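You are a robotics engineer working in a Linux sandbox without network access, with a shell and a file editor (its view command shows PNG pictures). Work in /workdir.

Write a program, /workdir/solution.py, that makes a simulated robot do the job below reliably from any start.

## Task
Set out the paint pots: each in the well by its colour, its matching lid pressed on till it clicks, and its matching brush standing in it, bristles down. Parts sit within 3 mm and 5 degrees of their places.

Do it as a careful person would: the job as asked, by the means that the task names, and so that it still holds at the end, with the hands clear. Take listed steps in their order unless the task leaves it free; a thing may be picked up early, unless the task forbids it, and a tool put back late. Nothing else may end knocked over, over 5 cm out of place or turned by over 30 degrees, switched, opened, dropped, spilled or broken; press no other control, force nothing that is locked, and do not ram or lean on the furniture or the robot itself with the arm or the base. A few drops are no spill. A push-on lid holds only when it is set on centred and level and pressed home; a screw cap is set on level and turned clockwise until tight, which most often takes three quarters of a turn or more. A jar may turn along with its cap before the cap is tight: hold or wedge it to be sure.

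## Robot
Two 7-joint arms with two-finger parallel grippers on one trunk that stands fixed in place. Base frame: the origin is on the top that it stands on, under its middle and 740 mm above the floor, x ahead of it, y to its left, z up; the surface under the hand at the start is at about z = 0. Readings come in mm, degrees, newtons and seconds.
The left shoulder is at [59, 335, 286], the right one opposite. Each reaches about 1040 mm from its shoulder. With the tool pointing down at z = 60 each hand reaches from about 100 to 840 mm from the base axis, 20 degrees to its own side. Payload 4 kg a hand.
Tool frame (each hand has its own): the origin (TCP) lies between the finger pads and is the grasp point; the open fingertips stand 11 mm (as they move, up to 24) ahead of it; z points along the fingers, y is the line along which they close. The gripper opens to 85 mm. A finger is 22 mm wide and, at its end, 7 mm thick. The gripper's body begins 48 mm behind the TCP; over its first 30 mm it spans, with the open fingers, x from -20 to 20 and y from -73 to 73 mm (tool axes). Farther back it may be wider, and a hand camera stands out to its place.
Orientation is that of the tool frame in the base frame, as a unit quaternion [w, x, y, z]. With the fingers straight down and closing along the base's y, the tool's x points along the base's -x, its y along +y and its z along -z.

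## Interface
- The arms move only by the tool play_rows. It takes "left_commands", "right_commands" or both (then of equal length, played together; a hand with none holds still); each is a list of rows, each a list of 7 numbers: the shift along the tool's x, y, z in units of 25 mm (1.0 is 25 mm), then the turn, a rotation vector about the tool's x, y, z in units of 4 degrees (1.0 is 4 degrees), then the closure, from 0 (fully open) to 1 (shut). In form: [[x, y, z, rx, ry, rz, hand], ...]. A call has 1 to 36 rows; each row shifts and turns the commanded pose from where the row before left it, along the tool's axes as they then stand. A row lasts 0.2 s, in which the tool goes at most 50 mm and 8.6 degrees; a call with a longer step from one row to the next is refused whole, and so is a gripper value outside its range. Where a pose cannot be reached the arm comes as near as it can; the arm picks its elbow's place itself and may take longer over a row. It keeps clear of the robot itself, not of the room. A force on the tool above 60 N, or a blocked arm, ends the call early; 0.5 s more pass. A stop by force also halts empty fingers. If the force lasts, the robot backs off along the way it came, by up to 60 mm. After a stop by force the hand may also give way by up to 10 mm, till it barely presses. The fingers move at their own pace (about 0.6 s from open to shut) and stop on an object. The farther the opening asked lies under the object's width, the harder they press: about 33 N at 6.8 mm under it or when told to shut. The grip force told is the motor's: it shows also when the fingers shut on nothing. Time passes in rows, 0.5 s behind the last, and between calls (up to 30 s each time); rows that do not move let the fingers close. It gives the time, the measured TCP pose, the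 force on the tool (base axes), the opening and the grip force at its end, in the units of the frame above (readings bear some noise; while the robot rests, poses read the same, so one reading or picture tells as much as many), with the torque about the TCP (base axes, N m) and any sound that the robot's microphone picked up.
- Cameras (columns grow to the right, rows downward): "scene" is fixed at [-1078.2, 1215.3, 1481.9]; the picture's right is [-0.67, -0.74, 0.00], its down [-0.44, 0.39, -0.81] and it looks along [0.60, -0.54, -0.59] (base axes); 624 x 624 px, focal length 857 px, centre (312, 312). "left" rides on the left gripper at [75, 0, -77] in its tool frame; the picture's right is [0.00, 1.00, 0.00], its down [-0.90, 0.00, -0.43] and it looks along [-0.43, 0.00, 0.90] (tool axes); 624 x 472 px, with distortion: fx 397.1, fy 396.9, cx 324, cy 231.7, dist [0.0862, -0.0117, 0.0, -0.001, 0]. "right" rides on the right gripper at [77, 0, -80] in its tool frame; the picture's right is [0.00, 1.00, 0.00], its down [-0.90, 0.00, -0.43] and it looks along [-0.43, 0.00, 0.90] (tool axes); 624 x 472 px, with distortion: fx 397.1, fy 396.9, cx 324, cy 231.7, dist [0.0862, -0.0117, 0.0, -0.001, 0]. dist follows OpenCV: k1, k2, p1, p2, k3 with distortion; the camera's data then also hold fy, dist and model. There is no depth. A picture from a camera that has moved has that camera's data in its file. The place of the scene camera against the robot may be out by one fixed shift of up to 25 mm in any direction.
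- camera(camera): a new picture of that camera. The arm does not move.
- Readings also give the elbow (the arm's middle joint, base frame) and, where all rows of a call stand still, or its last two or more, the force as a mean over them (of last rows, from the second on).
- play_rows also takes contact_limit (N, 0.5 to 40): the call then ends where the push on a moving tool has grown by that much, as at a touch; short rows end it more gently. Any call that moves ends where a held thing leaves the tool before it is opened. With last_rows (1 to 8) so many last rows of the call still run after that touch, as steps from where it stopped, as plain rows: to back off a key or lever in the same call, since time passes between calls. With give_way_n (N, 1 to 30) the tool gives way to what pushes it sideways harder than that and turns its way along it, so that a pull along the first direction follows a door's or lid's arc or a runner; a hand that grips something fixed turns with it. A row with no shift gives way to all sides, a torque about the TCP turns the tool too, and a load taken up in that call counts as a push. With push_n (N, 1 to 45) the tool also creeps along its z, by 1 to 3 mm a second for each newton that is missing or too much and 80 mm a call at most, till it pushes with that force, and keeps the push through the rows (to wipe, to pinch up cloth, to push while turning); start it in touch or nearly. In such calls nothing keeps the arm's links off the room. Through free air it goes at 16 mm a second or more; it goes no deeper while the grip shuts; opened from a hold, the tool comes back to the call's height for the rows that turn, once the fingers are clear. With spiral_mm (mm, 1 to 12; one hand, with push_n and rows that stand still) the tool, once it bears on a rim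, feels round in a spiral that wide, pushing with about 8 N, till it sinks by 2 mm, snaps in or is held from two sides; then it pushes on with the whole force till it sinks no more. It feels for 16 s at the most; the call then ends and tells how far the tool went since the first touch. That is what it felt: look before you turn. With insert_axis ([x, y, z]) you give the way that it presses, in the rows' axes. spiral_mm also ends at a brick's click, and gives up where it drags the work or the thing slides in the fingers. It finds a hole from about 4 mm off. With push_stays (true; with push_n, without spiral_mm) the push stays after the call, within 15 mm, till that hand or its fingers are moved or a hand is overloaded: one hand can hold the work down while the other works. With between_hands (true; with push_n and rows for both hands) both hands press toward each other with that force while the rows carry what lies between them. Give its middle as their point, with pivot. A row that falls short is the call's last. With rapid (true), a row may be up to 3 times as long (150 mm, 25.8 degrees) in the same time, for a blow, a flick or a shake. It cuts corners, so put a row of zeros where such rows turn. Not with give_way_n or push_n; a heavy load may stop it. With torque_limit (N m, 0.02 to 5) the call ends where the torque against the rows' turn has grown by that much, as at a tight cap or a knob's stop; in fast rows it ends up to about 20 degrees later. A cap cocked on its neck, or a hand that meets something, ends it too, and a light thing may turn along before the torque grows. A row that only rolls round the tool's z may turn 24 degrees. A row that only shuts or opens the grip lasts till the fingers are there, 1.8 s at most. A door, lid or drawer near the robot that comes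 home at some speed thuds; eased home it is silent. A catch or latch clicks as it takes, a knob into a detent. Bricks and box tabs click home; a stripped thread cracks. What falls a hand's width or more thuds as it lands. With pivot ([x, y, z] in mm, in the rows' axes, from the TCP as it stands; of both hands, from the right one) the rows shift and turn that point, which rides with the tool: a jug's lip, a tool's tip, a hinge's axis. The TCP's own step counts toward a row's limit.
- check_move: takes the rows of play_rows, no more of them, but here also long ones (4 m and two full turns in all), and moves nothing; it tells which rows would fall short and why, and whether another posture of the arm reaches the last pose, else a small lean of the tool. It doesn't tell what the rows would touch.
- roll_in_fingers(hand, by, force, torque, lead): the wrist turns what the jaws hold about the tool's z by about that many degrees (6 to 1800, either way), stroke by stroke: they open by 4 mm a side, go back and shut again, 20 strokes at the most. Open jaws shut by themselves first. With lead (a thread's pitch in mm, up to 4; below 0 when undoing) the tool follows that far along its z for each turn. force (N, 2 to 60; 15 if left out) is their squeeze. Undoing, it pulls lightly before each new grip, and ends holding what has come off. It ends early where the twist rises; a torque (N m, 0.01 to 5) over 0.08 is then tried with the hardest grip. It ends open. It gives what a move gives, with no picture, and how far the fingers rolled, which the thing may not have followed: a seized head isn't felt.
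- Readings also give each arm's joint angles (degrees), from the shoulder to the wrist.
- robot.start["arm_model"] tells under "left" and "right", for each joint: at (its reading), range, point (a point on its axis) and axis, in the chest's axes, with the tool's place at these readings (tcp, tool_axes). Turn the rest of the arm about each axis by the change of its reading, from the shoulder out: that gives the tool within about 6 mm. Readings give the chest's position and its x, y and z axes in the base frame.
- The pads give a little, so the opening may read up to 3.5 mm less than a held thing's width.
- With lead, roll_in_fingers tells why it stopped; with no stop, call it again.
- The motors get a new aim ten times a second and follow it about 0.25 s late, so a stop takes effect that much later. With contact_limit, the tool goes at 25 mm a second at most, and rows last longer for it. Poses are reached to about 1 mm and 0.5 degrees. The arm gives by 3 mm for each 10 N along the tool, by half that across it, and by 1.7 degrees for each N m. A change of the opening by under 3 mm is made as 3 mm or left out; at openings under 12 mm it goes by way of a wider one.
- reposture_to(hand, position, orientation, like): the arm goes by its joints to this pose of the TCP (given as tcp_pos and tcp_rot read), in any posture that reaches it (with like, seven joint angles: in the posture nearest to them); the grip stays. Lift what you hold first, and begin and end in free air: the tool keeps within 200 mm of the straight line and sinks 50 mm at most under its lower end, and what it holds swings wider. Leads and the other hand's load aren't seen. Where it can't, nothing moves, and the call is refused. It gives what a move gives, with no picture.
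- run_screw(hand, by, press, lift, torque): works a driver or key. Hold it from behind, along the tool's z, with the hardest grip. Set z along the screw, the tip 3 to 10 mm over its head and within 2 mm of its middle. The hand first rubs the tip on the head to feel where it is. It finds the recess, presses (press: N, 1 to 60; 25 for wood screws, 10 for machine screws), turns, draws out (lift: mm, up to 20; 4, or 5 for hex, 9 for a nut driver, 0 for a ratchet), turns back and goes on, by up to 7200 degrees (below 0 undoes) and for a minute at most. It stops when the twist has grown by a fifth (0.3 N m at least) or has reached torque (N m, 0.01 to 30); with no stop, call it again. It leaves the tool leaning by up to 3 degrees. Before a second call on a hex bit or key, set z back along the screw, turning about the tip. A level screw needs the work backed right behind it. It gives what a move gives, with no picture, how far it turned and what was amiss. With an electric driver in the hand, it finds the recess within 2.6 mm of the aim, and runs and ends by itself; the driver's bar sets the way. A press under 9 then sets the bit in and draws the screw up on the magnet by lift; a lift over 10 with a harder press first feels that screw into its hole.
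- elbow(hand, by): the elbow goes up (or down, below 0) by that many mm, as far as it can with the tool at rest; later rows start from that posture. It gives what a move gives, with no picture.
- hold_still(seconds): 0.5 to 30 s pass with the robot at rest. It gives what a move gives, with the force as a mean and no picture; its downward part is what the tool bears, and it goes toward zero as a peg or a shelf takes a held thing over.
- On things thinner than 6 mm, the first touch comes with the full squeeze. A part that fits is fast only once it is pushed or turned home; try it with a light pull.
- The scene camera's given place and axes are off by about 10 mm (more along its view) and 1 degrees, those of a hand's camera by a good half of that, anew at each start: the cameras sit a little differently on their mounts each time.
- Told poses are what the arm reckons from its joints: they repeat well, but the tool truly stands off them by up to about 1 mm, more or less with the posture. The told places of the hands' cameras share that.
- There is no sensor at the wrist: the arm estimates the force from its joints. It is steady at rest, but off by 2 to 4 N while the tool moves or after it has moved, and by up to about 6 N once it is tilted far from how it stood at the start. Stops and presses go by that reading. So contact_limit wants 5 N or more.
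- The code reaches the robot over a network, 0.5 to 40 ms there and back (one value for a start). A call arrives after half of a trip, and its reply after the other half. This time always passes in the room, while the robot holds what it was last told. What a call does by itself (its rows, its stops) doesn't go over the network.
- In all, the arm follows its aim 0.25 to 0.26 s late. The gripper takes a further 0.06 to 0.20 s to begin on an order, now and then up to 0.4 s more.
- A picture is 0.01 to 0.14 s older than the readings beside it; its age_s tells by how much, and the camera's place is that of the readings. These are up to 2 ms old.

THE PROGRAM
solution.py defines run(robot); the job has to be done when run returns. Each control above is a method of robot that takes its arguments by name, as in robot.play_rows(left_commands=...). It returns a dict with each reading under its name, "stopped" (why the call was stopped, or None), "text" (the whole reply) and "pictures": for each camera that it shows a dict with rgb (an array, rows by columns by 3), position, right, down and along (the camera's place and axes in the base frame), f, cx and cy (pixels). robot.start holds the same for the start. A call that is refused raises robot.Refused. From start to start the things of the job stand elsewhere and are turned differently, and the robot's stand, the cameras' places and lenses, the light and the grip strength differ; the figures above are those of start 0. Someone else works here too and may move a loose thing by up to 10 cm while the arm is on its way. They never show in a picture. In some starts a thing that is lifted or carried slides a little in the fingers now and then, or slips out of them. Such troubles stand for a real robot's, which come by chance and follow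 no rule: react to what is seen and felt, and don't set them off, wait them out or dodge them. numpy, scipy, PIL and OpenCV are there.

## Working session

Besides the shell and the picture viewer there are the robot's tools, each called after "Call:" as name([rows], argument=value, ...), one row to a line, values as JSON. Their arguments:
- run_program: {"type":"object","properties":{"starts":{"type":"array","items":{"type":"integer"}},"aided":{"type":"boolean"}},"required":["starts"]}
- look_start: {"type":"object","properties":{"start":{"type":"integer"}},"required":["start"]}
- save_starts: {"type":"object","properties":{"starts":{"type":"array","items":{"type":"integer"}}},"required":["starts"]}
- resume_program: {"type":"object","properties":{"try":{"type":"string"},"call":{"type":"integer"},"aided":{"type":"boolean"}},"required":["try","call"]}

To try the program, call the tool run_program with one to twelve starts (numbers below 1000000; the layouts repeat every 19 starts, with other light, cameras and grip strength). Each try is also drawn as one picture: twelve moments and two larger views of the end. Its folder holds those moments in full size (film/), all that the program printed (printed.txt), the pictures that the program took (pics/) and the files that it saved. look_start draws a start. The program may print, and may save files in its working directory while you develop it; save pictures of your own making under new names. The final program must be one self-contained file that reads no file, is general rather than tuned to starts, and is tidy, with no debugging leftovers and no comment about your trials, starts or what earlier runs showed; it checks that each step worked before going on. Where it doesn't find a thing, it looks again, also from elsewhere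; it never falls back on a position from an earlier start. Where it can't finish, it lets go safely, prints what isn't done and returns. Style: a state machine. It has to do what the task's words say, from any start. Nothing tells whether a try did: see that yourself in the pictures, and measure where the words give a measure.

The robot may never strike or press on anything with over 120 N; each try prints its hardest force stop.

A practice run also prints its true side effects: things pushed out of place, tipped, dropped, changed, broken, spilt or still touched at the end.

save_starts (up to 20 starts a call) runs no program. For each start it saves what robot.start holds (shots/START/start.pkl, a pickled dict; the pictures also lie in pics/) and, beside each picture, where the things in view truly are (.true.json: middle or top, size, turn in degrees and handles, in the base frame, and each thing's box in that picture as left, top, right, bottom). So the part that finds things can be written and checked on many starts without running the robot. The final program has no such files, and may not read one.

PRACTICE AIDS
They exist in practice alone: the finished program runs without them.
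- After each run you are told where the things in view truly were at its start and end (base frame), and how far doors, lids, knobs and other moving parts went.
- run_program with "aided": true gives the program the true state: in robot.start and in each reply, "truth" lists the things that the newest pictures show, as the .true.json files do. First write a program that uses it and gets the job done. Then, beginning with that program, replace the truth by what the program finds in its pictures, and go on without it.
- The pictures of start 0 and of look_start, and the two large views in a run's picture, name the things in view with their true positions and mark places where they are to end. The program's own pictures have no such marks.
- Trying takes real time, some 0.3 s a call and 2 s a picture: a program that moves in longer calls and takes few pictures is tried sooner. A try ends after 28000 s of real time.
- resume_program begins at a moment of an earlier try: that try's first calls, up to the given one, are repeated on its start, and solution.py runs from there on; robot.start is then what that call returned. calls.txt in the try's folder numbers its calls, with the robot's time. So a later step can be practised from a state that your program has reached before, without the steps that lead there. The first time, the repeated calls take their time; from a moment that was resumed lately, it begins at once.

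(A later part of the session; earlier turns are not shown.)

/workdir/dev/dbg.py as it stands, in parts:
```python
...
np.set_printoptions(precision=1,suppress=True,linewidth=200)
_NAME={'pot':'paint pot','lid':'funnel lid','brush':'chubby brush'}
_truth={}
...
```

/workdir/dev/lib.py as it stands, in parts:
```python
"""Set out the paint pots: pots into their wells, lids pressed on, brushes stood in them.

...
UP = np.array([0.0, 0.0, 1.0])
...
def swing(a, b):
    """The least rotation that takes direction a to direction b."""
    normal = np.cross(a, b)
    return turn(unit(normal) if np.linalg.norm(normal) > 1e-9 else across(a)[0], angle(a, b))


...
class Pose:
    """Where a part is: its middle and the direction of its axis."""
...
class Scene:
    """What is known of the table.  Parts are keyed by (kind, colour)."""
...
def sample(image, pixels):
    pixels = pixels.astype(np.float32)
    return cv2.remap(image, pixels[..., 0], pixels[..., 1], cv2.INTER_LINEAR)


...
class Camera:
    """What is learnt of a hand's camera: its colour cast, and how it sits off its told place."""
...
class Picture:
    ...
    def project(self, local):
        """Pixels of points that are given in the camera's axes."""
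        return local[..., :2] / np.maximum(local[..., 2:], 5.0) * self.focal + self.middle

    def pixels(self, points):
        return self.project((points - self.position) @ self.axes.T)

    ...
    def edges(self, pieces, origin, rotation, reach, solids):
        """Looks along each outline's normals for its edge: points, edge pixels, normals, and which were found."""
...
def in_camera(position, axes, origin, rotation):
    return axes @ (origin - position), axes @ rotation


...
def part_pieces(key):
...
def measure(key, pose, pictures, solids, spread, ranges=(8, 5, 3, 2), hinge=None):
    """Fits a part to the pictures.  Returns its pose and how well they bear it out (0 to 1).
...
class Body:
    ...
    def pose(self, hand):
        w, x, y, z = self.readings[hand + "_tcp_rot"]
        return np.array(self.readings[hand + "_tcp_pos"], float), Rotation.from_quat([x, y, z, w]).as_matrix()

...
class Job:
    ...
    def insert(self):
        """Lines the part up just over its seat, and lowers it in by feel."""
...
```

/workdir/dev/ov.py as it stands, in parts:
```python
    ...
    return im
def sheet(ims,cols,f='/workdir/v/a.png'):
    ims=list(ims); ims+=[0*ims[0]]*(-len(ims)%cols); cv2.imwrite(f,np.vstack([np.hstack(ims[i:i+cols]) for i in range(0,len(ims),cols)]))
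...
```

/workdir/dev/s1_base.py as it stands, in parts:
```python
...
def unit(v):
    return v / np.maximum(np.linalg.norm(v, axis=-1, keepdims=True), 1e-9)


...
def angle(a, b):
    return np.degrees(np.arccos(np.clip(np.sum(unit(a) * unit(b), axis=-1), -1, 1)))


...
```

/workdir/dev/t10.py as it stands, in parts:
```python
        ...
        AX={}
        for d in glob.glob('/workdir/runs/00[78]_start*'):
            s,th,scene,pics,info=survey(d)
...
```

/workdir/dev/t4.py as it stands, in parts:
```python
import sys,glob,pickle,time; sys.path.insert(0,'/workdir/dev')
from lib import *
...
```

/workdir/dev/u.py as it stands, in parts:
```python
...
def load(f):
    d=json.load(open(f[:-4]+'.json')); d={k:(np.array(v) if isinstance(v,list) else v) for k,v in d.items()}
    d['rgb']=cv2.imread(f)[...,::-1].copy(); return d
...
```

```bash
cd /workdir; grep -n "green" runs/009_start16/log.txt | grep lid | cut -c1-170 | head -40; ls runs/009_start16/pics | tail -30; tail -30 runs/009_start16/log.txt | cut -c1-170
```

```text
442:FIND ('lid', 'green') cpu 44
446:   find ('lid', 'green') pics [376] at [434.4 115.5  29.5] ax [-1.7  0.3 57.3] moved [0.6 0.3 0.5] 1.4 score 0.84 ERR [0.4 0.5 0.5] tilt 0
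448:PICK ('lid', 'green') cpu 45
451:   pick ('lid', 'green') pics [376, 380] at [434.4 115.8  29. ] ax [ 7.5  4.1 56.7] moved [0.1 0.3 0.5] 8.5 score 0.83 ERR [0.4 0.8 0. ] tilt 0
456:CARRY ('lid', 'green') cpu 45
459:   inspect ('lid', 'green') pics [387] at [311.7 -17.9 111.7] ax [-8.3 -3.  56.6] moved [ 2.5  2.3 -4.3] 8.8 score 0.56 ERR [ 3.7  2.1 -4.3] tilt 9
460:   inspect ('lid', 'green') pics [387] at [308.3 -19.  115. ] ax [-0.5 -0.1 57.3] moved [ 1.8  2.2 -1.2] 10.4 score 0.58 ERR [ 0.3  1.  -1. ] tilt 9
461:   inspect ('lid', 'green') pics [387] at [312.5 -17.6 111.2] ax [-14.5  -5.   55.2] moved [ 0.6  1.6 -5.1] 5.5 score 0.59 ERR [ 4.5  2.4 -4.8] tilt 9
462:   inspect ('lid', 'green') pics [387] at [307.4 -19.3 116.1] ax [ 1.1  0.3 57.3] moved [ 4.   3.1 -1.1] 20.8 score 0.54 ERR [-0.6  0.7  0.1] tilt 9
463:   inspect ('lid', 'green') pics [387] at [313.5 -17.2 110.6] ax [-17.6  -6.   54.2] moved [-1.5  0.8 -6.6] 3.2 score 0.60 ERR [ 5.5  2.8 -5.4] tilt 9
464:   inspect ('lid', 'green') pics [387] at [297.7 -22.9 119.1] ax [28.7 10.6 48.4] moved [-1.4  1.  -0.7] 7.7 score 0.04 ERR [-10.3  -2.9   3.1] tilt 9
465:   inspect ('lid', 'green') pics [387] at [315.1 -16.6 110.3] ax [-24.   -8.8  51.3] moved [-4.1 -0.1 -9.7] 13.5 score 0.58 ERR [ 7.1  3.4 -5.7] tilt 9
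469:   inspect ('lid', 'green') pics [391] at [307.7 -21.2 119.2] ax [ 1.6  1.  57.3] moved [-1.7 -1.3  3.4] 1.7 score 0.65 ERR [ 1.7  1.8 -3.8] tilt 10
470:   inspect ('lid', 'green') pics [391] at [307.3 -21.5 119.8] ax [ 3.3  1.8 57.2] moved [1.2 0.4 3.2] 6.4 score 0.63 ERR [ 1.3  1.5 -3.2] tilt 10
471:   inspect ('lid', 'green') pics [391] at [311.1 -19.4 116.5] ax [-10.8  -6.5  55.9] moved [-1.8 -1.4  0.8] 2.9 score 0.66 ERR [ 5.1  3.6 -6.5] tilt 10
472:   inspect ('lid', 'green') pics [391] at [306.9 -21.8 120.5] ax [ 5.   2.9 57. ] moved [4.6 2.3 2.1] 16.4 score 0.62 ERR [ 0.9  1.2 -2.5] tilt 10
473:   inspect ('lid', 'green') pics [391] at [311.8 -19.  116.5] ax [-13.8  -8.3  55. ] moved [-5.1 -3.4  0. ] 5.5 score 0.66 ERR [ 5.8  4.  -6.5] tilt 10
474:   inspect ('lid', 'green') pics [391] at [299.8 -26.2 119.8] ax [26.4 14.4 48.8] moved [ 2.4  0.7 -2.9] 8.6 score 0.20 ERR [-6.2 -3.2 -3.2] tilt 10
475:   inspect ('lid', 'green') pics [391] at [313.8 -18.  119.3] ax [-23.7 -13.8  50.3] moved [-8.7 -5.7 -0.1] 11.3 score 0.49 ERR [ 7.8  5.  -3.7] tilt 10
478:   inspect ('lid', 'green') pics [394] at [308.5 -19.7 115. ] ax [ 0.1 -0.2 57.3] moved [-0.1 -0.1 -0.7] 0.1 score 0.63 ERR [ 2.5  3.3 -8. ] tilt 23
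479:   inspect ('lid', 'green') pics [394] at [306.3 -21.5 117.8] ax [10.   8.1 55.8] moved [0.5 0.5 0.7] 2.9 score 0.60 ERR [ 0.3  1.5 -5.2] tilt 23
480:   inspect ('lid', 'green') pics [394] at [309.  -19.3 114.7] ax [-2.1 -2.  57.2] moved [-2.5 -2.1 -0.4] 7.0 score 0.64 ERR [ 3.   3.7 -8.3] tilt 23
481:   inspect ('lid', 'green') pics [394] at [305.7 -21.9 119.2] ax [12.6 10.1 55. ] moved [ 3.   2.6 -0.1] 5.7 score 0.59 ERR [-0.3  1.1 -3.8] tilt 23
482:   inspect ('lid', 'green') pics [394] at [310.8 -17.9 115.6] ax [-9.2 -7.9 56. ] moved [-4.3 -3.7  0.4] 9.6 score 0.52 ERR [ 4.8  5.1 -7.4] tilt 23
483:   inspect ('lid', 'green') pics [394] at [304.9 -22.7 122.4] ax [16.8 13.8 53. ] moved [ 5.9  5.  -2. ] 17.8 score 0.48 ERR [-1.1  0.3 -0.6] tilt 23
484:   inspect ('lid', 'green') pics [394] at [315.7 -13.6 119.2] ax [-27.6 -23.9  44.1] moved [-4.5 -3.7  2. ] 0.6 score 0.42 ERR [ 9.7  9.4 -3.8] tilt 23
485:INSERT ('lid', 'green') cpu 46
490:   inspect ('lid', 'green') pics [399] at [310.9 -19.7  67.3] ax [ 3.4  3.  57.1] moved [2.2 1.7 0.7] 4.5 score 0.30 ERR [  3.9   4.3 -14.7] tilt 35
491:   inspect ('lid', 'green') pics [399] at [306.8 -23.3  80.5] ax [23.1 19.6 48.6] moved [ 1.1  0.5 12.6] 21.9 score 0.73 ERR [-0.2  0.7 -1.5] tilt 35
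492:   inspect ('lid', 'green') pics [399] at [312.9 -18.1  65.3] ax [-4.7 -3.7 57. ] moved [ 1.2  0.7 -0.5] 4.0 score 0.31 ERR [  5.9   5.9 -16.7] tilt 35
493:   inspect ('lid', 'green') pics [399] at [302.5 -25.9  72. ] ax [29.  24.  43.2] moved [0.  0.6 1.5] 19.1 score 0.21 ERR [ -4.5  -1.9 -10. ] tilt 35
494:   inspect ('lid', 'green') pics [399] at [315.6 -15.4  74.5] ax [-23.6 -19.5  48.4] moved [0.1 0.4 8.6] 10.3 score 0.45 ERR [ 8.6  8.6 -7.5] tilt 35
495:   inspect ('lid', 'green') pics [399] at [292.7 -27.2  73. ] ax [27.3 23.  44.8] moved [-5.9  2.5 -2.8] 1.5 score 0.15 ERR [-14.3  -3.2  -9. ] tilt 35
496:   inspect ('lid', 'green') pics [399] at [316.1 -15.2  77.2] ax [-25.4 -21.6  46.6] moved [-4.8 -3.9  9.4] 4.4 score 0.48 ERR [ 9.1  8.8 -4.8] tilt 35
501:   inspect ('lid', 'green') pics [404] at [308.1 -22.   64.5] ax [-1.6 -1.2 57.3] moved [-0.1 -1.6  0.2] 2.3 score 0.12 ERR [  1.1  -0.  -16.5] tilt 39
502:   inspect ('lid', 'green') pics [404] at [308.4 -21.3  66.4] ax [ 9.   7.6 56.1] moved [1.5 0.2 1.7] 1.5 score 0.22 ERR [  1.4   0.7 -14.6] tilt 39
503:   inspect ('lid', 'green') pics [404] at [309.7 -21.3  62.8] ax [-7.  -5.8 56.6] moved [ 0.1 -2.1 -1.4] 0.6 score 0.13 ERR [  2.7   0.7 -18.2] tilt 39
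504:   inspect ('lid', 'green') pics [404] at [302.2 -26.3  72.7] ax [20.  16.3 51.2] moved [-3.1 -3.5  6.9] 4.4 score 0.16 ERR [-4.8 -4.3 -8.3] tilt 39
505:   inspect ('lid', 'green') pics [404] at [310.  -19.7  63.3] ax [-18.5 -15.2  52. ] moved [-1.3 -1.9 -1.1] 3.1 score 0.12 ERR [  3.    2.3 -17.7] tilt 39
506:   inspect ('lid', 'green') pics [404] at [294.  -32.4  86.8] ax [25.9 20.8 46.7] moved [-9.4 -8.  19. ] 4.9 score 0.26 ERR [-13.  -10.4   5.8] tilt 39
419_left.json
419_left.png
424_left.json
424_left.png
431_left.json
431_left.png
435_left.json
435_left.png
438_left.json
438_left.png
443_left.json
443_left.png
449_left.json
449_left.png
453_left.json
453_left.png
456_left.json
456_left.png
459_left.json
459_left.png
463_left.json
463_left.png
466_left.json
466_left.png
469_left.json
469_left.png
473_left.json
473_left.png
478_left.json
478_left.png
  SETBACK it cannot be made out in the fingers
RECOVER ('lid', 'green') cpu 49
  #425 t604 play l  [305.3 -28.9 128.6] F [-2.4 -2.8  0. ] w 56.4 17.9 
CARRY ('lid', 'green') cpu 49
  #426 t604 repo l  [305.5 -30.1 128.4] F [-1.9 -2.6  0.1] w 56.4 18.1 
   register 428 [-0.5  0.1 -0.4]
   inspect ('lid', 'green') pics [428] at [309.3 -20.3 115.6] ax [ 0.2 -0.3 57.3] moved [ 0.3  0.3 -0.2] 0.1 score 0.69 ERR [ 2.3  7.7 -3.4] tilt 4
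   inspect ('lid', 'green') pics [428] at [310.9 -17.2 113.4] ax [ 8.1 14.1 54.9] moved [ 1.9  3.6 -2.3] 6.7 score 0.52 ERR [ 3.9 10.8 -5.6] tilt 4
   inspect ('lid', 'green') pics [428] at [309.3 -20.4 115.7] ax [ 0.1 -0.4 57.3] moved [ 0.1 -0.1 -0.2] 9.9 score 0.70 ERR [ 2.3  7.6 -3.3] tilt 4
   inspect ('lid', 'green') pics [428] at [310.9 -17.2 113.4] ax [ 8.1 14.2 54.9] moved [ 2.1  3.9 -2.2] 5.2 score 0.52 ERR [ 3.9 10.8 -5.6] tilt 4
   inspect ('lid', 'green') pics [428] at [308.6 -21.1 115.3] ax [ -6.  -10.6  56. ] moved [-0.8 -1.  -0.9] 10.0 score 0.45 ERR [ 1.6  6.9 -3.7] tilt 4
   inspect ('lid', 'green') pics [428] at [313.1 -11.6 111.2] ax [ 6.5 11.7 55.7] moved [ 4.6  9.9 -4.5] 26.3 score 0.45 ERR [ 6.1 16.4 -7.8] tilt 4
   inspect ('lid', 'green') pics [428] at [310.1 -21.4 113.7] ax [-19.6 -34.   41.8] moved [ 0.6 -1.5 -2.9] 3.0 score 0.13 ERR [ 3.1  6.6 -5.3] tilt 4
INSERT ('lid', 'green') cpu 50
  #429 t607 play l  [305.6 -28.8  78.5] F [-0.9 -0.1  1. ] w 56.4 18.5 
  #430 t608 play l  [306.  -30.1  77.6] F [-0.5  0.1  1.4] w 56.4 18.1 
  #431 t609 play l  [304.7 -29.3  79. ] F [-0.5 -1.1  0.5] w 56.4 18.4 
   register 433 [-0.5 -0.3 -0.3]
   inspect ('lid', 'green') pics [433] at [308.3 -20.6  68.6] ax [-2.4 -4.2 57.1] moved [-0.2 -0.7  2.4] 4.8 score 0.35 ERR [ 2.3  6.4 -1.4] tilt 4
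   inspect ('lid', 'green') pics [433] at [307.8 -18.6  64.1] ax [ 7.6 13.7 55.1] moved [-0.5  1.5 -1.9] 6.0 score 0.33 ERR [ 1.8  8.4 -5.9] tilt 4
   inspect ('lid', 'green') pics [433] at [309.  -20.3  65.9] ax [ -5.6 -10.4  56.1] moved [ 0.3 -0.7 -0.5] 1.8 score 0.46 ERR [ 3.   6.7 -4.1] tilt 4
   inspect ('lid', 'green') pics [433] at [308.2 -18.   64.1] ax [ 7.8 13.8 55.1] moved [ 0.   2.5 -1.9] 5.8 score 0.35 ERR [ 2.2  9.  -5.9] tilt 4
   inspect ('lid', 'green') pics [433] at [309.6 -18.8  65.7] ax [ -5.7 -10.9  56. ] moved [ 0.8  0.6 -0.9] 9.7 score 0.44 ERR [ 3.6  8.2 -4.3] tilt 4
   inspect ('lid', 'green') pics [433] at [308.8 -16.6  63.9] ax [ 8.1 14.2 54.9] moved [ 0.9  4.4 -2.1] 23.3 score 0.34 ERR [ 2.8 10.4 -6.1] tilt 4
   inspect ('lid', 'green') pics [433] at [311.  -14.8  64.5] ax [-14.9 -25.8  49. ] moved [ 2.1  4.4 -2.6] 8.8 score 0.06 ERR [ 5.  12.2 -5.5] tilt 4
  SETBACK it cannot be made out in the fingers
RECOVER ('lid', 'green') cpu 50
  #434 t612 play l  [304.9 -28.7 129.7] F [-2.8 -2.2  0.4] w 56.4 17.5 
  #435 t614 repo l  [450.5 123.3 389.6] F [-0.9 -2.8 -0.6] w 56.4 18.3 
  #436 t617 repo l  [360.1 328.9 634.7] F [-1.7 -1.1 -0.9] w 56.4 17.9 
```

```bash
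cd /workdir; ls runs/009_start16/pics | grep png | tr '\n' ' '; python3 - <<'P'
import pickle
d=pickle.load(open('runs/009_start16/dbg.pkl','rb'))
print([ (s['n'],s['hand']) for s in d['shots']][-40:])
P
cat dev/mont.py
```

```text
000_left.png 000_right.png 000_scene.png 007_left.png 011_left.png 015_left.png 019_left.png 023_left.png 029_left.png 035_right.png 039_right.png 043_right.png 047_right.png 051_right.png 057_right.png 061_right.png 064_right.png 068_right.png 071_right.png 075_right.png 078_right.png 083_left.png 087_left.png 090_left.png 094_left.png 097_left.png 101_left.png 106_right.png 109_right.png 114_left.png 119_left.png 123_left.png 127_left.png 130_left.png 133_left.png 137_left.png 140_left.png 144_right.png 148_right.png 151_right.png 154_right.png 158_right.png 161_right.png 165_right.png 168_right.png 173_left.png 179_left.png 186_left.png 192_left.png 204_left.png 208_left.png 213_left.png 221_left.png 226_left.png 235_left.png 239_left.png 244_left.png 251_left.png 256_left.png 264_left.png 268_left.png 275_right.png 282_right.png 287_right.png 293_right.png 298_right.png 303_right.png 312_right.png 316_right.png 321_right.png 328_right.png 333_right.png 338_right.png 341_right.png 351_right.png 360_right.png 364_right.png 369_right.png 376_right.png 381_right.png 386_right.png 391_right.png 396_right.png 405_right.png 414_right.png 419_left.png 424_left.png 431_left.png 435_left.png 438_left.png 443_left.png 449_left.png 453_left.png 456_left.png 459_left.png 463_left.png 466_left.png 469_left.png 473_left.png 478_left.png [(231, 'left'), (237, 'right'), (244, 'right'), (249, 'right'), (254, 'right'), (259, 'right'), (264, 'right'), (273, 'right'), (277, 'right'), (281, 'right'), (288, 'right'), (293, 'right'), (298, 'right'), (301, 'right'),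 (310, 'right'), (319, 'right'), (323, 'right'), (327, 'right'), (334, 'right'), (339, 'right'), (344, 'right'), (349, 'right'), (354, 'right'), (362, 'right'), (371, 'right'), (376, 'left'), (380, 'left'), (387, 'left'), (391, 'left'), (394, 'left'), (399, 'left'), (404, 'left'), (408, 'left'), (411, 'left'), (414, 'left'), (418, 'left'), (421, 'left'), (424, 'left'), (428, 'left'), (433, 'left')]
import sys,cv2,numpy as np,os
def mont(files,out,cols=2,scale=1.0):
    ims=[]
    for f in files:
        im=cv2.imread(f) if isinstance(f,str) else f
        im=cv2.resize(im,None,fx=scale,fy=scale,interpolation=cv2.INTER_AREA if scale<1 else cv2.INTER_CUBIC)
        if isinstance(f,str): cv2.putText(im,os.path.basename(f),(4,14),0,0.45,(255,255,255),1)
        ims.append(im)
    h=max(i.shape[0] for i in ims); w=max(i.shape[1] for i in ims)
    rows=(len(ims)+cols-1)//cols
    M=np.zeros((rows*h,cols*w,3),np.uint8)
    for k,i in enumerate(ims): M[k//cols*h:k//cols*h+i.shape[0],k%cols*w:k%cols*w+i.shape[1]]=i
    cv2.imwrite(out,M)
if __name__=='__main__':
    mont(sys.argv[4:],sys.argv[1],int(sys.argv[2]),float(sys.argv[3]))
```

```bash
cd /workdir; cat > dev/rl.py <<'P'
import pickle,glob,os,sys,cv2,numpy as np
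sys.path.insert(0,'/workdir/dev')
from lib import *
np.set_printoptions(precision=1,suppress=True,linewidth=200)
NAME={'pot':'paint pot','lid':'funnel lid','brush':'chubby brush'}
class Run:
    def __init__(s,pat):
        s.dir=sorted(glob.glob('/workdir/runs/'+pat+'*'))[-1]
        s.d=pickle.load(open(s.dir+'/dbg.pkl','rb'))
        fs=[f for f in sorted(glob.glob(s.dir+'/pics/*.png'),key=lambda f:int(os.path.basename(f).split('_')[0])) if not os.path.basename(f).startswith('000_')]
        s.shots={}
        for sh,f in zip(s.d['shots'],fs): sh['file']=f; s.shots[sh['n']]=sh
        s.scene=Scene(**{k:v for k,v in s.d['scene'].items() if k!='parts'})
        s.scene.parts={k:Pose(**v) for k,v in s.d['scene']['parts'].items()}
    def pic(s,n):
        sh=s.shots[n]; cam=Camera(); cam.grey=sh['grey']; cam.error=sh['error']
        p=Picture(dict(sh['shot'],rgb=cv2.imread(sh['file'])[...,::-1].copy()),cam,*sh['pose'],sh['opening']); p.n=n; p.truth=sh['truth']
        return p
    def true(s,n,key): return s.shots[n]['truth'].get(key[1]+' '+NAME[key[0]])
def full(p):
    return (np.clip(p.rgb*0.5,0,1)**0.7*255).astype(np.uint8)[...,::-1].copy()
def draw(im,p,key,pose,solids=(),reach=3,M=None):
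    M=np.array([[1,0,0],[0,1,0.]]) if M is None else M
    o,R=in_camera(p.position,p.axes,pose.centre,swing(UP,pose.axis))
    pts,edge,nrm,found=p.edges(part_pieces(key),o,R,reach,solids)
    for u,e,f in zip(p.project(o+pts@R.T),edge,found):
        cv2.circle(im,tuple(np.round((M@np.r_[u,1])*4).astype(int)),3,(255,255,255) if f else (255,0,255),-1,cv2.LINE_AA,2)
        if f: cv2.circle(im,tuple(np.round((M@np.r_[e,1])*4).astype(int)),3,(255,255,0),-1,cv2.LINE_AA,2)
    return im
def overlay(p,key,pose,solids=(),size=300,span=None,reach=3):
    c=p.pixels(pose.centre); d=np.linalg.norm(pose.centre-p.position)
    r=(span or (90 if key[0]=='brush' else 48))*397/d; k=size/(2*r)
    M=np.array([[k,0,size/2-k*c[0]],[0,k,size/2-k*c[1]]])
    im=cv2.warpAffine(full(p),M,(size,size),flags=cv2.INTER_CUBIC)
    if reach: draw(im,p,key,pose,solids,reach,M)
    cv2.putText(im,str(getattr(p,'n','')),(4,14),0,0.45,(255,255,255),1)
    return im
def sheet(ims,cols,f='/workdir/v/a.png'):
    ims=list(ims); ims+=[0*ims[0]]*(-len(ims)%cols); cv2.imwrite(f,np.vstack([np.hstack(ims[i:i+cols]) for i in range(0,len(ims),cols)]))
if __name__=='__main__':   # rl.py run scale cols n...
    r=Run(sys.argv[1]); sc=float(sys.argv[2]); ims=[]
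    for n in sys.argv[4:]:
        im=cv2.resize(cv2.imread(r.shots[int(n)]['file']),None,fx=sc,fy=sc,interpolation=cv2.INTER_AREA); cv2.putText(im,n,(4,14),0,0.5,(255,255,255),1); ims.append(im)
    sheet(ims,int(sys.argv[3]))
P
cd dev; python3 rl.py 009 0.8 3 288 298 380 387 391 394 399 249 160; python3 -c "
from rl import *
r=Run('009'); print(r.true(399,('lid','green')))"
```

```text
{'name': 'green funnel lid', 'centre': [307.0, -24.0, 82.0], 'size': [57.0, 57.0, 45.0], 'yaw': -69.0, 'tilt': 35, 'foot_top_z': [42.0, 122.0]}
```

View /workdir/v/a.png

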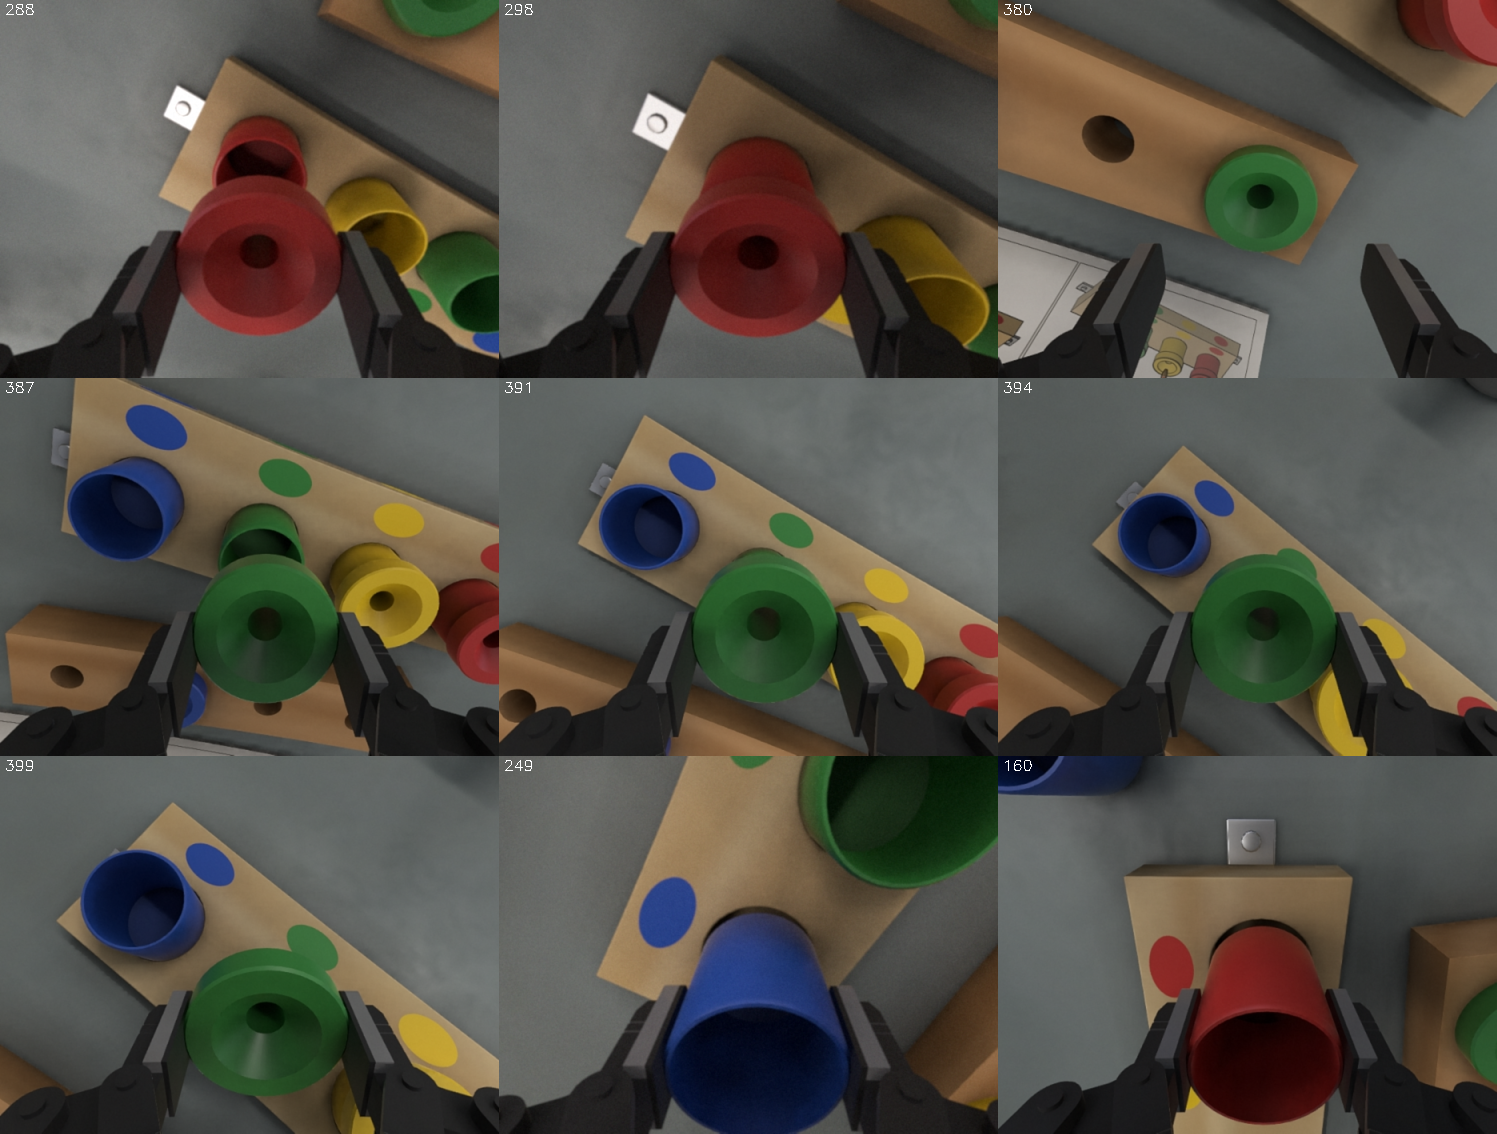

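```bash
cd /workdir/dev; cat > t11.py <<'P'
from rl import *
r=Run('009'); ims=[]
for n,key in ((288,('lid','red')),(334,('lid','yellow')),(380,('lid','green')),(387,('lid','green')),(399,('lid','green')),(310,('lid','red'))):
    p=r.pic(n); t=r.true(n,key); print(t)
    pose=Pose(np.array(t['centre']),UP)
    ims.append(overlay(p,key,pose,size=500,span=36,reach=0))
sheet(ims,3)
P
python3 t11.py
```

```text
{'name': 'red funnel lid', 'centre': [311.0, 140.0, 116.0], 'size': [57.0, 57.0, 45.0], 'yaw': -82.0, 'tilt': 0, 'foot_top_z': [93.0, 138.0]}
{'name': 'yellow funnel lid', 'centre': [310.0, 61.0, 116.0], 'size': [57.0, 57.0, 45.0], 'yaw': -82.0, 'tilt': 0, 'foot_top_z': [93.0, 139.0]}
{'name': 'green funnel lid', 'centre': [434.0, 115.0, 29.0], 'size': [57.0, 57.0, 45.0], 'yaw': -82.0, 'tilt': 0, 'foot_top_z': [6.0, 51.0]}
{'name': 'green funnel lid', 'centre': [308.0, -20.0, 116.0], 'size': [57.0, 57.0, 45.0], 'yaw': -92.0, 'tilt': 9, 'foot_top_z': [88.0, 143.0]}
{'name': 'green funnel lid', 'centre': [307.0, -24.0, 82.0], 'size': [57.0, 57.0, 45.0], 'yaw': -69.0, 'tilt': 35, 'foot_top_z': [42.0, 122.0]}
{'name': 'red funnel lid', 'centre': [310.0, 140.0, 51.0], 'size': [57.0, 57.0, 45.0], 'yaw': -82.0, 'tilt': 0, 'foot_top_z': [28.0, 73.0]}
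```

View /workdir/v/a.png

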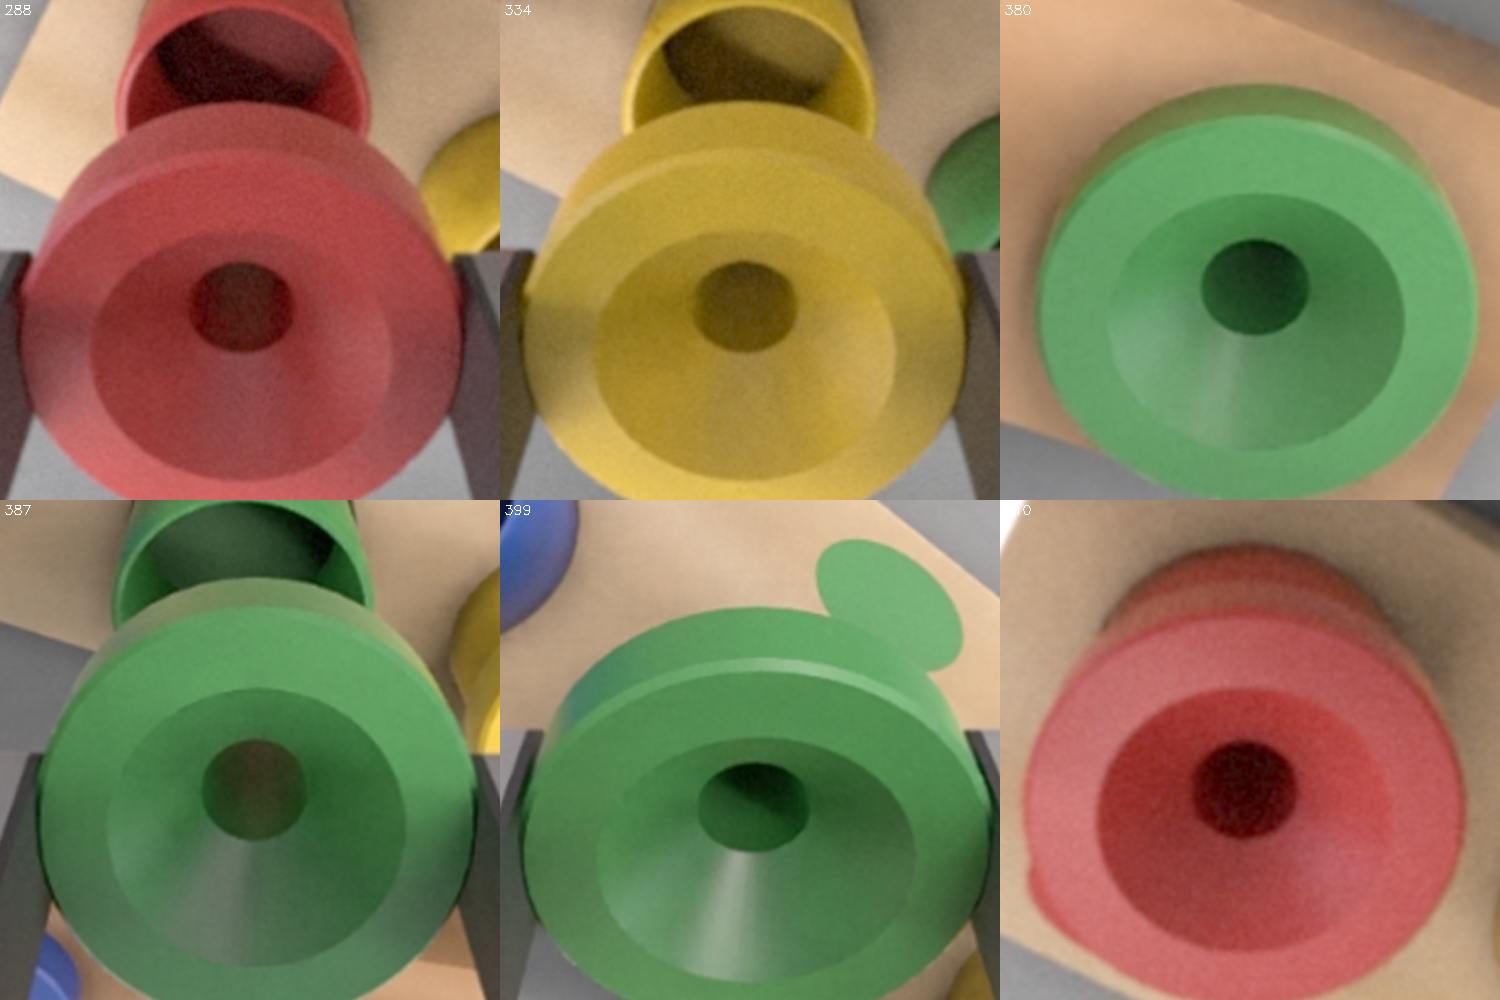

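```bash
cd /workdir/dev; cat > t12.py <<'P'
from rl import *
from scipy.optimize import least_squares
r=Run('009')
def circle_edges(p,c,s,rad,reach,mode):
    t=np.linspace(0,2*np.pi,120,endpoint=False)
    P=lambda rr:p.pixels(c+np.c_[rr*np.cos(t),rr*np.sin(t),np.full(len(t),s)])
    px=P(rad); tan=unit(np.roll(px,-1,0)-np.roll(px,1,0)); n=tan[:,::-1]*[1,-1]; n*=np.sign(np.sum(n*(px-px.mean(0)),1))[:,None]
    st=np.arange(-reach-2,reach+2.1,.25)
    col=np.mean([sample(p.rgb,px[:,None]+st[:,None]*n[:,None]+k*tan[:,None]) for k in(-2,-1,0,1,2)],0)
    sl=(np.roll(col,-4,1)-np.roll(col,4,1)); 
    S=(np.linalg.norm(sl,axis=2) if mode=='any' else sl.mean(2))*(np.abs(st)<=reach)
    b=S.argmax(1); rel=S.max(1)/np.linalg.norm(col[np.arange(len(t)),b],axis=1)
    return t,px+st[b][:,None]*n,n,rel
ims=[]
for n,key in ((288,'red'),(334,'yellow'),(380,'green'),(281,'red'),(327,'yellow'),(310,'red'),(362,'yellow'),(277,'red'),(376,'green')):
    key=('lid',key); p=r.pic(n); t=r.true(n,key)
    c=np.array(t['centre'])
    pose,sc=measure(key,Pose(c,UP),[p],[],[3,3,3,.01,.01],(12,6,3,2)); c0=c; c=pose.centre
    im=overlay(p,key,pose,size=500,span=36,reach=0); cc=p.pixels(c); k=500/(2*36*397/np.linalg.norm(c-p.position))
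    out=[]
    for s,rad,mode in ((22.5,18.5,'any'),(10.5,7,'dark')):
        x=np.array([0,0,rad]) 
        for reach in (6,3,2):
            tt,e,nn,rel=circle_edges(p,c+np.r_[x[:2],0],s,x[2],reach,mode)
            f=lambda x:np.sum((p.pixels(c+np.c_[x[0]+x[2]*np.cos(tt),x[1]+x[2]*np.sin(tt),np.full(len(tt),s)])-e)*nn,1)
            x=least_squares(f,x,loss='cauchy',f_scale=.5).x
        d=unit(c+s*UP-p.position); h=unit(d[:2]); 
        out+=[f'r {x[2]:.2f} dz {-(x[:2]@h)/np.linalg.norm(d[:2])*-d[2]:.2f} side {np.cross(h,x[:2]):.2f} rms {np.median(np.abs(f(x))):.2f} rel {np.percentile(rel,[10,50,90]).round(3).tolist()}']
        for q in e: cv2.circle(im,tuple(np.round((250+k*(q-cc))*4).astype(int)),3,(255,255,0),-1,cv2.LINE_AA,2)
    print(n,c-c0,round(sc,2),round(angle(p.position-c,UP)),*out,sep=' | '); ims.append(im)
sheet(ims,3)
P
python3 t12.py 2>&1 | grep -v Deprec
```

```text
  out+=[f'r {x[2]:.2f} dz {-(x[:2]@h)/np.linalg.norm(d[:2])*-d[2]:.2f} side {np.cross(h,x[:2]):.2f} rms {np.median(np.abs(f(x))):.2f} rel {np.percentile(rel,[10,50,90]).round(3).tolist()}']
288 | [-2.5 -0.2  0.1] | 0.48 | 34 | r 18.30 dz 0.97 side 0.01 rms 1.07 rel [0.059, 0.17, 0.272] | r 7.26 dz 0.01 side -0.09 rms 0.26 rel [0.139, 0.258, 0.331]
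334 | [-2.2 -0.2  0.3] | 0.5 | 34 | r 18.42 dz 0.66 side 0.44 rms 0.93 rel [0.041, 0.149, 0.238] | r 7.25 dz 0.07 side 0.24 rms 0.26 rel [0.112, 0.228, 0.345]
380 | [0.5 1.  0.1] | 0.7 | 26 | r 18.87 dz 1.46 side -0.04 rms 0.01 rel [0.063, 0.196, 0.419] | r 7.40 dz 0.56 side -0.05 rms 0.02 rel [0.334, 0.468, 0.69]
281 | [-0.5  0.8  2.1] | 0.83 | 25 | r 18.59 dz 1.02 side 0.11 rms 0.03 rel [0.022, 0.172, 0.399] | r 7.20 dz -0.17 side 0.05 rms 0.02 rel [0.173, 0.31, 0.4]
327 | [-0.3  1.1  2.2] | 0.95 | 25 | r 18.60 dz 0.90 side 0.13 rms 0.03 rel [0.033, 0.106, 0.276] | r 7.20 dz -0.31 side 0.07 rms 0.01 rel [0.159, 0.28, 0.481]
310 | [-0.9  0.3  2.1] | 0.75 | 23 | r 18.59 dz 0.83 side -0.01 rms 0.01 rel [0.048, 0.222, 0.38] | r 7.25 dz -0.24 side -0.03 rms 0.04 rel [0.206, 0.301, 0.395]
362 | [-1.   1.1  2. ] | 0.7 | 23 | r 18.63 dz 0.87 side 0.13 rms 0.23 rel [0.02, 0.133, 0.274] | r 7.26 dz -0.17 side 0.11 rms 0.02 rel [0.184, 0.277, 0.395]
277 | [-1.4  0.5  1.9] | 0.9 | 25 | r 18.67 dz 0.51 side -0.07 rms 0.24 rel [0.046, 0.133, 0.297] | r 7.11 dz -0.19 side 0.01 rms 0.01 rel [0.213, 0.274, 0.333]
376 | [-0.6  0.4  1.7] | 0.82 | 26 | r 18.76 dz 0.59 side -0.10 rms 0.02 rel [0.065, 0.245, 0.459] | r 7.25 dz -0.38 side -0.05 rms 0.01 rel [0.425, 0.53, 0.671]
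```

View /workdir/v/a.png

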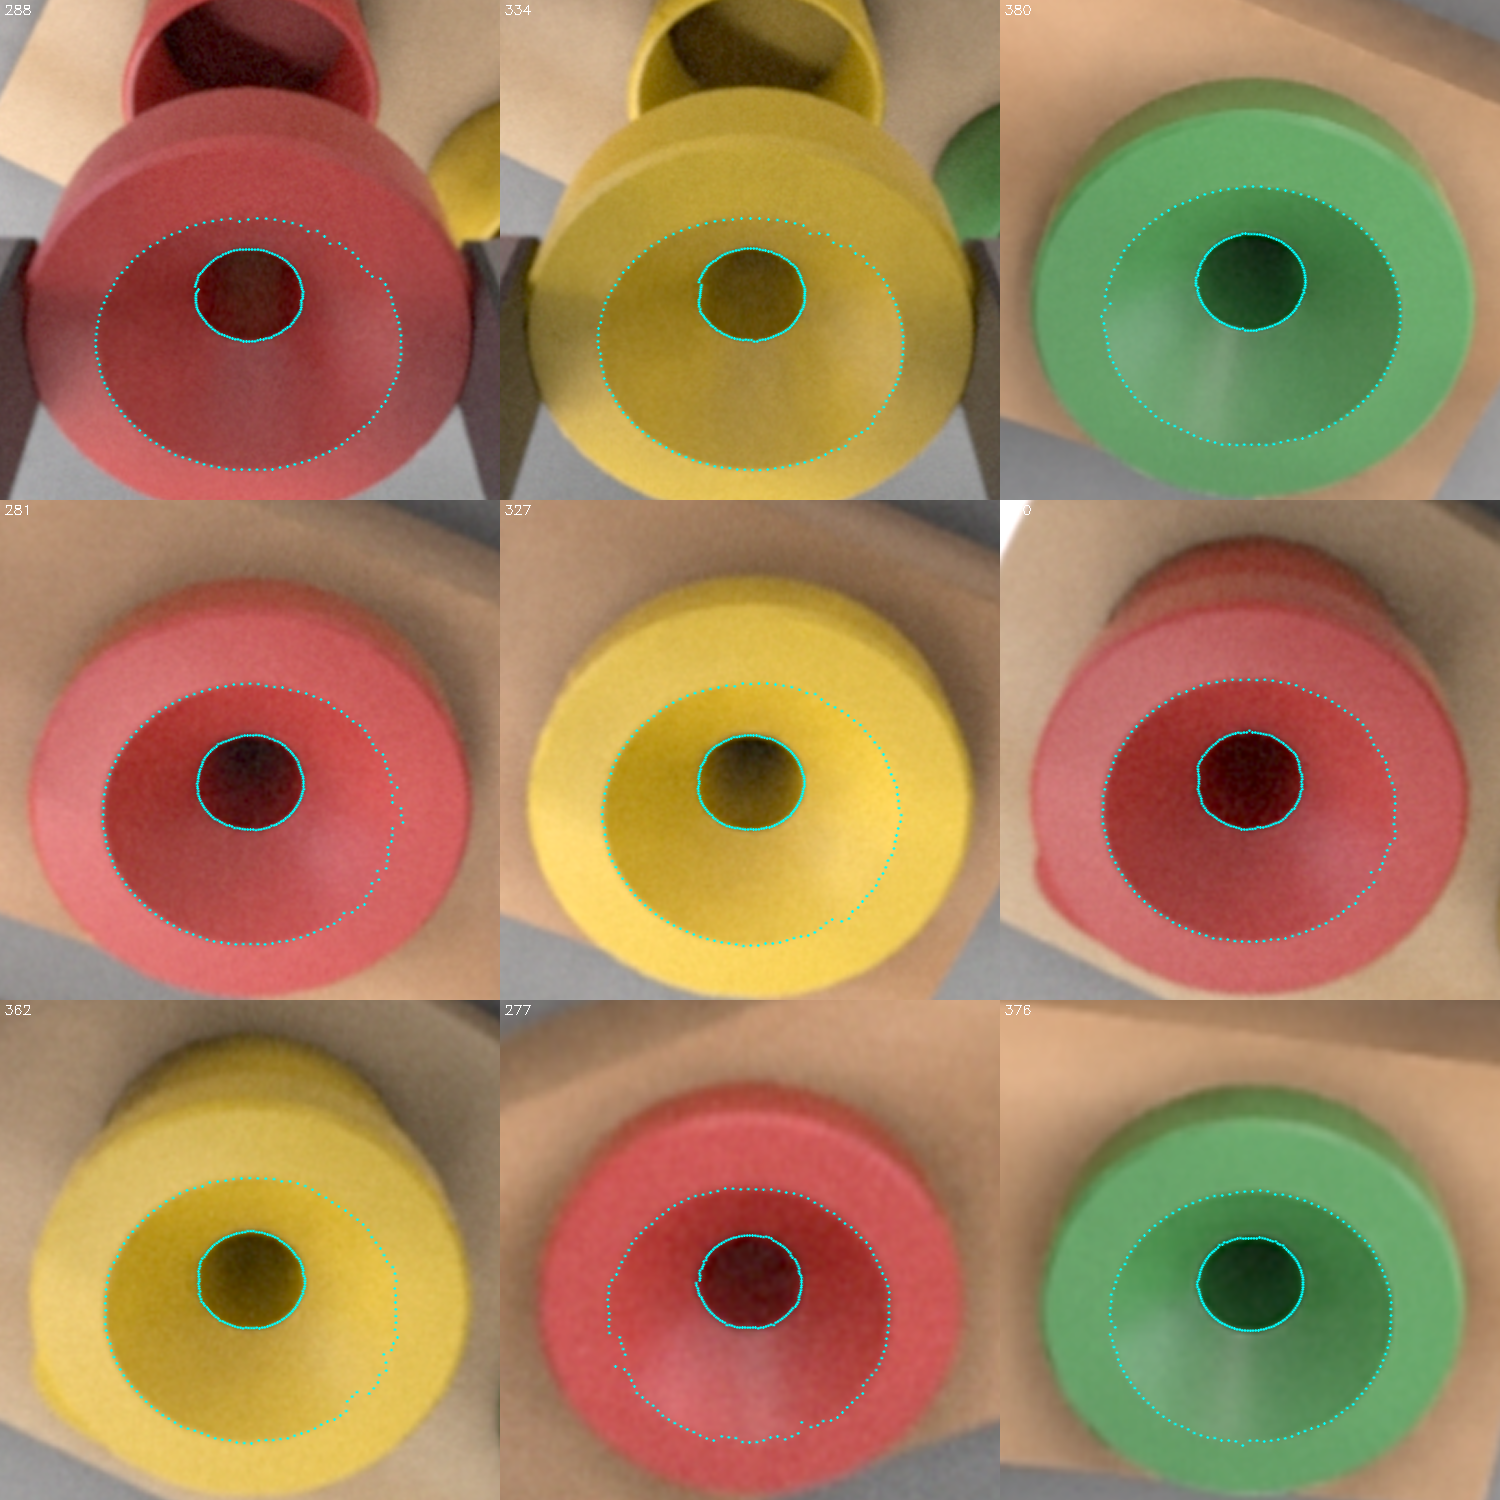

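```bash
cd /workdir/dev; sed -n 442,500p ../runs/009_start16/log.txt | grep "#" | cut -c1-150; cat > t13.py <<'P'
from rl import *
from scipy.optimize import least_squares
r=Run('009')
def cedges(p,pts,reach,mode):
    px=p.pixels(pts); tan=unit(np.roll(px,-1,0)-np.roll(px,1,0)); n=tan[:,::-1]*[1,-1]; n*=np.sign(np.sum(n*(px-px.mean(0)),1))[:,None]
    st=np.arange(-reach-2,reach+2.1,.125)
    col=np.mean([sample(p.rgb,px[:,None]+st[:,None]*n[:,None]+k*tan[:,None]) for k in(-2,-1,0,1,2)],0)
    sl=(np.roll(col,-8,1)-np.roll(col,8,1)); 
    S=(np.linalg.norm(sl,axis=2) if mode=='any' else sl.mean(2))*(np.abs(st)<=reach)
    b=S.argmax(1)
    return px+st[b][:,None]*n,n
t=np.linspace(0,2*np.pi,120,endpoint=False)
for n,key in ((288,'red'),(334,'yellow'),(298,'red'),(344,'yellow'),(354,'yellow'),(380,'green'),(281,'red'),(327,'yellow'),(310,'red'),(362,'yellow'),(277,'red'),(376,'green'),(323,'yellow'),(319,'red'),(371,'yellow')):
    key=('lid',key); p=r.pic(n); T=r.true(n,key); c=np.array(T['centre'])
    Y=unit(p.tool[:,1]*[1,1,0]); X=np.cross(Y,UP)
    def P(x,k):
        rad=(x[2],x[4])[k]; s=(22.5,x[5])[k]; a=(x[3],x[6])[k]
        return c+np.r_[x[:2],s]+rad*(np.outer(np.cos(t)*(1+a),X)+np.outer(np.sin(t),Y))
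    x=np.array([0,0,18.5,0,7.2,10.5,0])
    for reach in (10,6,3,2):
        E=[cedges(p,P(x,k),reach,('any','dark')[k]) for k in (0,1)]
        f=lambda x:np.concatenate([np.sum((p.pixels(P(x,k))-E[k][0])*E[k][1],1) for k in (0,1)])
        x=least_squares(f,x,loss='cauchy',f_scale=.5).x
    print(n,p.opening,T['tilt'],'d',int(np.linalg.norm(c+22*UP-p.position)),np.round(x,3).tolist(),round(np.median(np.abs(f(x))),2))
P
python3 t13.py
```

```text
  #372 t543 repo r  [ 470.7 -105.4  397.6] F [-0.6  2.2 -1.8] w 38.4 0.1 
  #373 t546 repo r  [ 360.1 -329.1  635.3] F [1.  1.7 0.1] w 38.4 0.0 
  #374 t549 repo l  [402.9 106.4 202.8] F [-1.8 -1.9  1.8] w 84.8 0.0 
  #377 t552 repo l  [434.2 115.6 106.4] F [-1.5 -1.6  2.9] w 84.8 0.1 
  #378 t553 play l  [434.2 115.6 106.7] F [-1.2 -1.7  2.4] w 76.0 0.1 
  #381 t556 play l  [444.3 120.7 104. ] F [-2.2 -1.9  0.9] w 76.0 0.1 
  #382 t558 play l {'contact_limit': 7} [438.6 118.4  59.3] F [-0.1 -2.2  0.6] w 76.0 0.2 
  #383 t560 play l  [438.3 118.2  59.9] F [-0.8 -1.5  0.9] w 54.1 13.7 
  #384 t562 play l  [438.2 117.8 148.5] F [-1.  -0.9 -0.5] w 54.1 13.7 
  #385 t564 repo l  [309.1 -20.3 147.2] F [-2.   0.4  0.7] w 54.1 13.7 
  #388 t566 repo l  [310.4 -20.1 188.1] F [-1.4 -1.3  0.1] w 54.1 13.7 
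  #389 t568 repo l  [316.4 -17.4 152.1] F [-2.5  0.4  0.3] w 54.1 13.4 
  #392 t571 repo l  [319.3 -11.8 149.6] F [-2.5 -0.4  0.4] w 54.1 13.9 
  #395 t574 play l  [325.4  -8.7 102.2] F [2.6 7.4 9. ] w 56.4 20.3 
  #396 t574 play l  [324.2  -9.3 100.6] F [ 6.7 12.4 10. ] w 56.8 23.2 
  #397 t575 play l  [320.4 -13.  101. ] F [ 7.5 12.1 11.7] w 56.8 22.1 
  #400 t579 play l  [311.2 -19.3  90.8] F [6.3 3.3 7.4] w 56.4 18.8 
  #401 t580 play l  [310.4 -19.5  89.5] F [3.2 2.2 7.1] w 56.4 18.1 
  #402 t580 play l  [310.8 -19.5  89.2] F [1.4 1.3 5.5] w 56.4 18.3 
288 54.1 0 d 105 [-1.9, 0.232, 17.99, 0.056, 7.002, 11.47, 0.053] 0.13
334 54.1 0 d 105 [-1.627, -0.197, 18.042, 0.051, 6.982, 11.413, 0.058] 0.14
298 56.8 1 d 105 [-1.531, 0.503, 19.058, 0.019, 7.399, 11.664, 0.012] 0.14
344 56.8 0 d 105 [-1.766, 0.562, 19.122, -0.006, 7.45, 11.381, -0.009] 0.12
354 56.8 0 d 105 [-2.271, 0.232, 19.063, -0.003, 7.375, 11.465, 0.001] 0.14
380 76.0 0 d 159 [-0.204, 0.507, 18.884, -0.0, 7.338, 11.522, 0.006] 0.01
281 76.0 0 d 145 [-0.957, 0.451, 18.832, 0.004, 7.263, 11.577, -0.002] 0.13
327 76.3 0 d 145 [-0.884, 0.712, 18.925, -0.0, 7.263, 11.615, -0.004] 0.13
310 76.3 0 d 159 [-1.396, 0.055, 18.859, 0.001, 7.236, 11.483, 0.016] 0.12
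362 76.3 0 d 159 [-1.388, 0.748, 18.87, 0.003, 7.308, 11.482, -0.001] 0.12
277 85.2 0 d 244 [-0.766, 0.269, 18.758, 0.006, 7.164, 11.158, -0.002] 0.13
376 84.8 0 d 256 [-0.006, 0.542, 18.881, 0.002, 7.282, 11.381, -0.003] 0.02
323 85.2 0 d 242 [-0.894, 0.488, 18.831, 0.001, 7.03, 11.656, 0.009] 0.12
319 38.4 0 d 128 [-1.122, 0.504, 18.941, -0.0, 7.285, 11.546, 0.014] 0.17
371 38.4 0 d 129 [-1.216, 0.232, 18.913, -0.001, 7.279, 11.53, 0.01] 0.14
```

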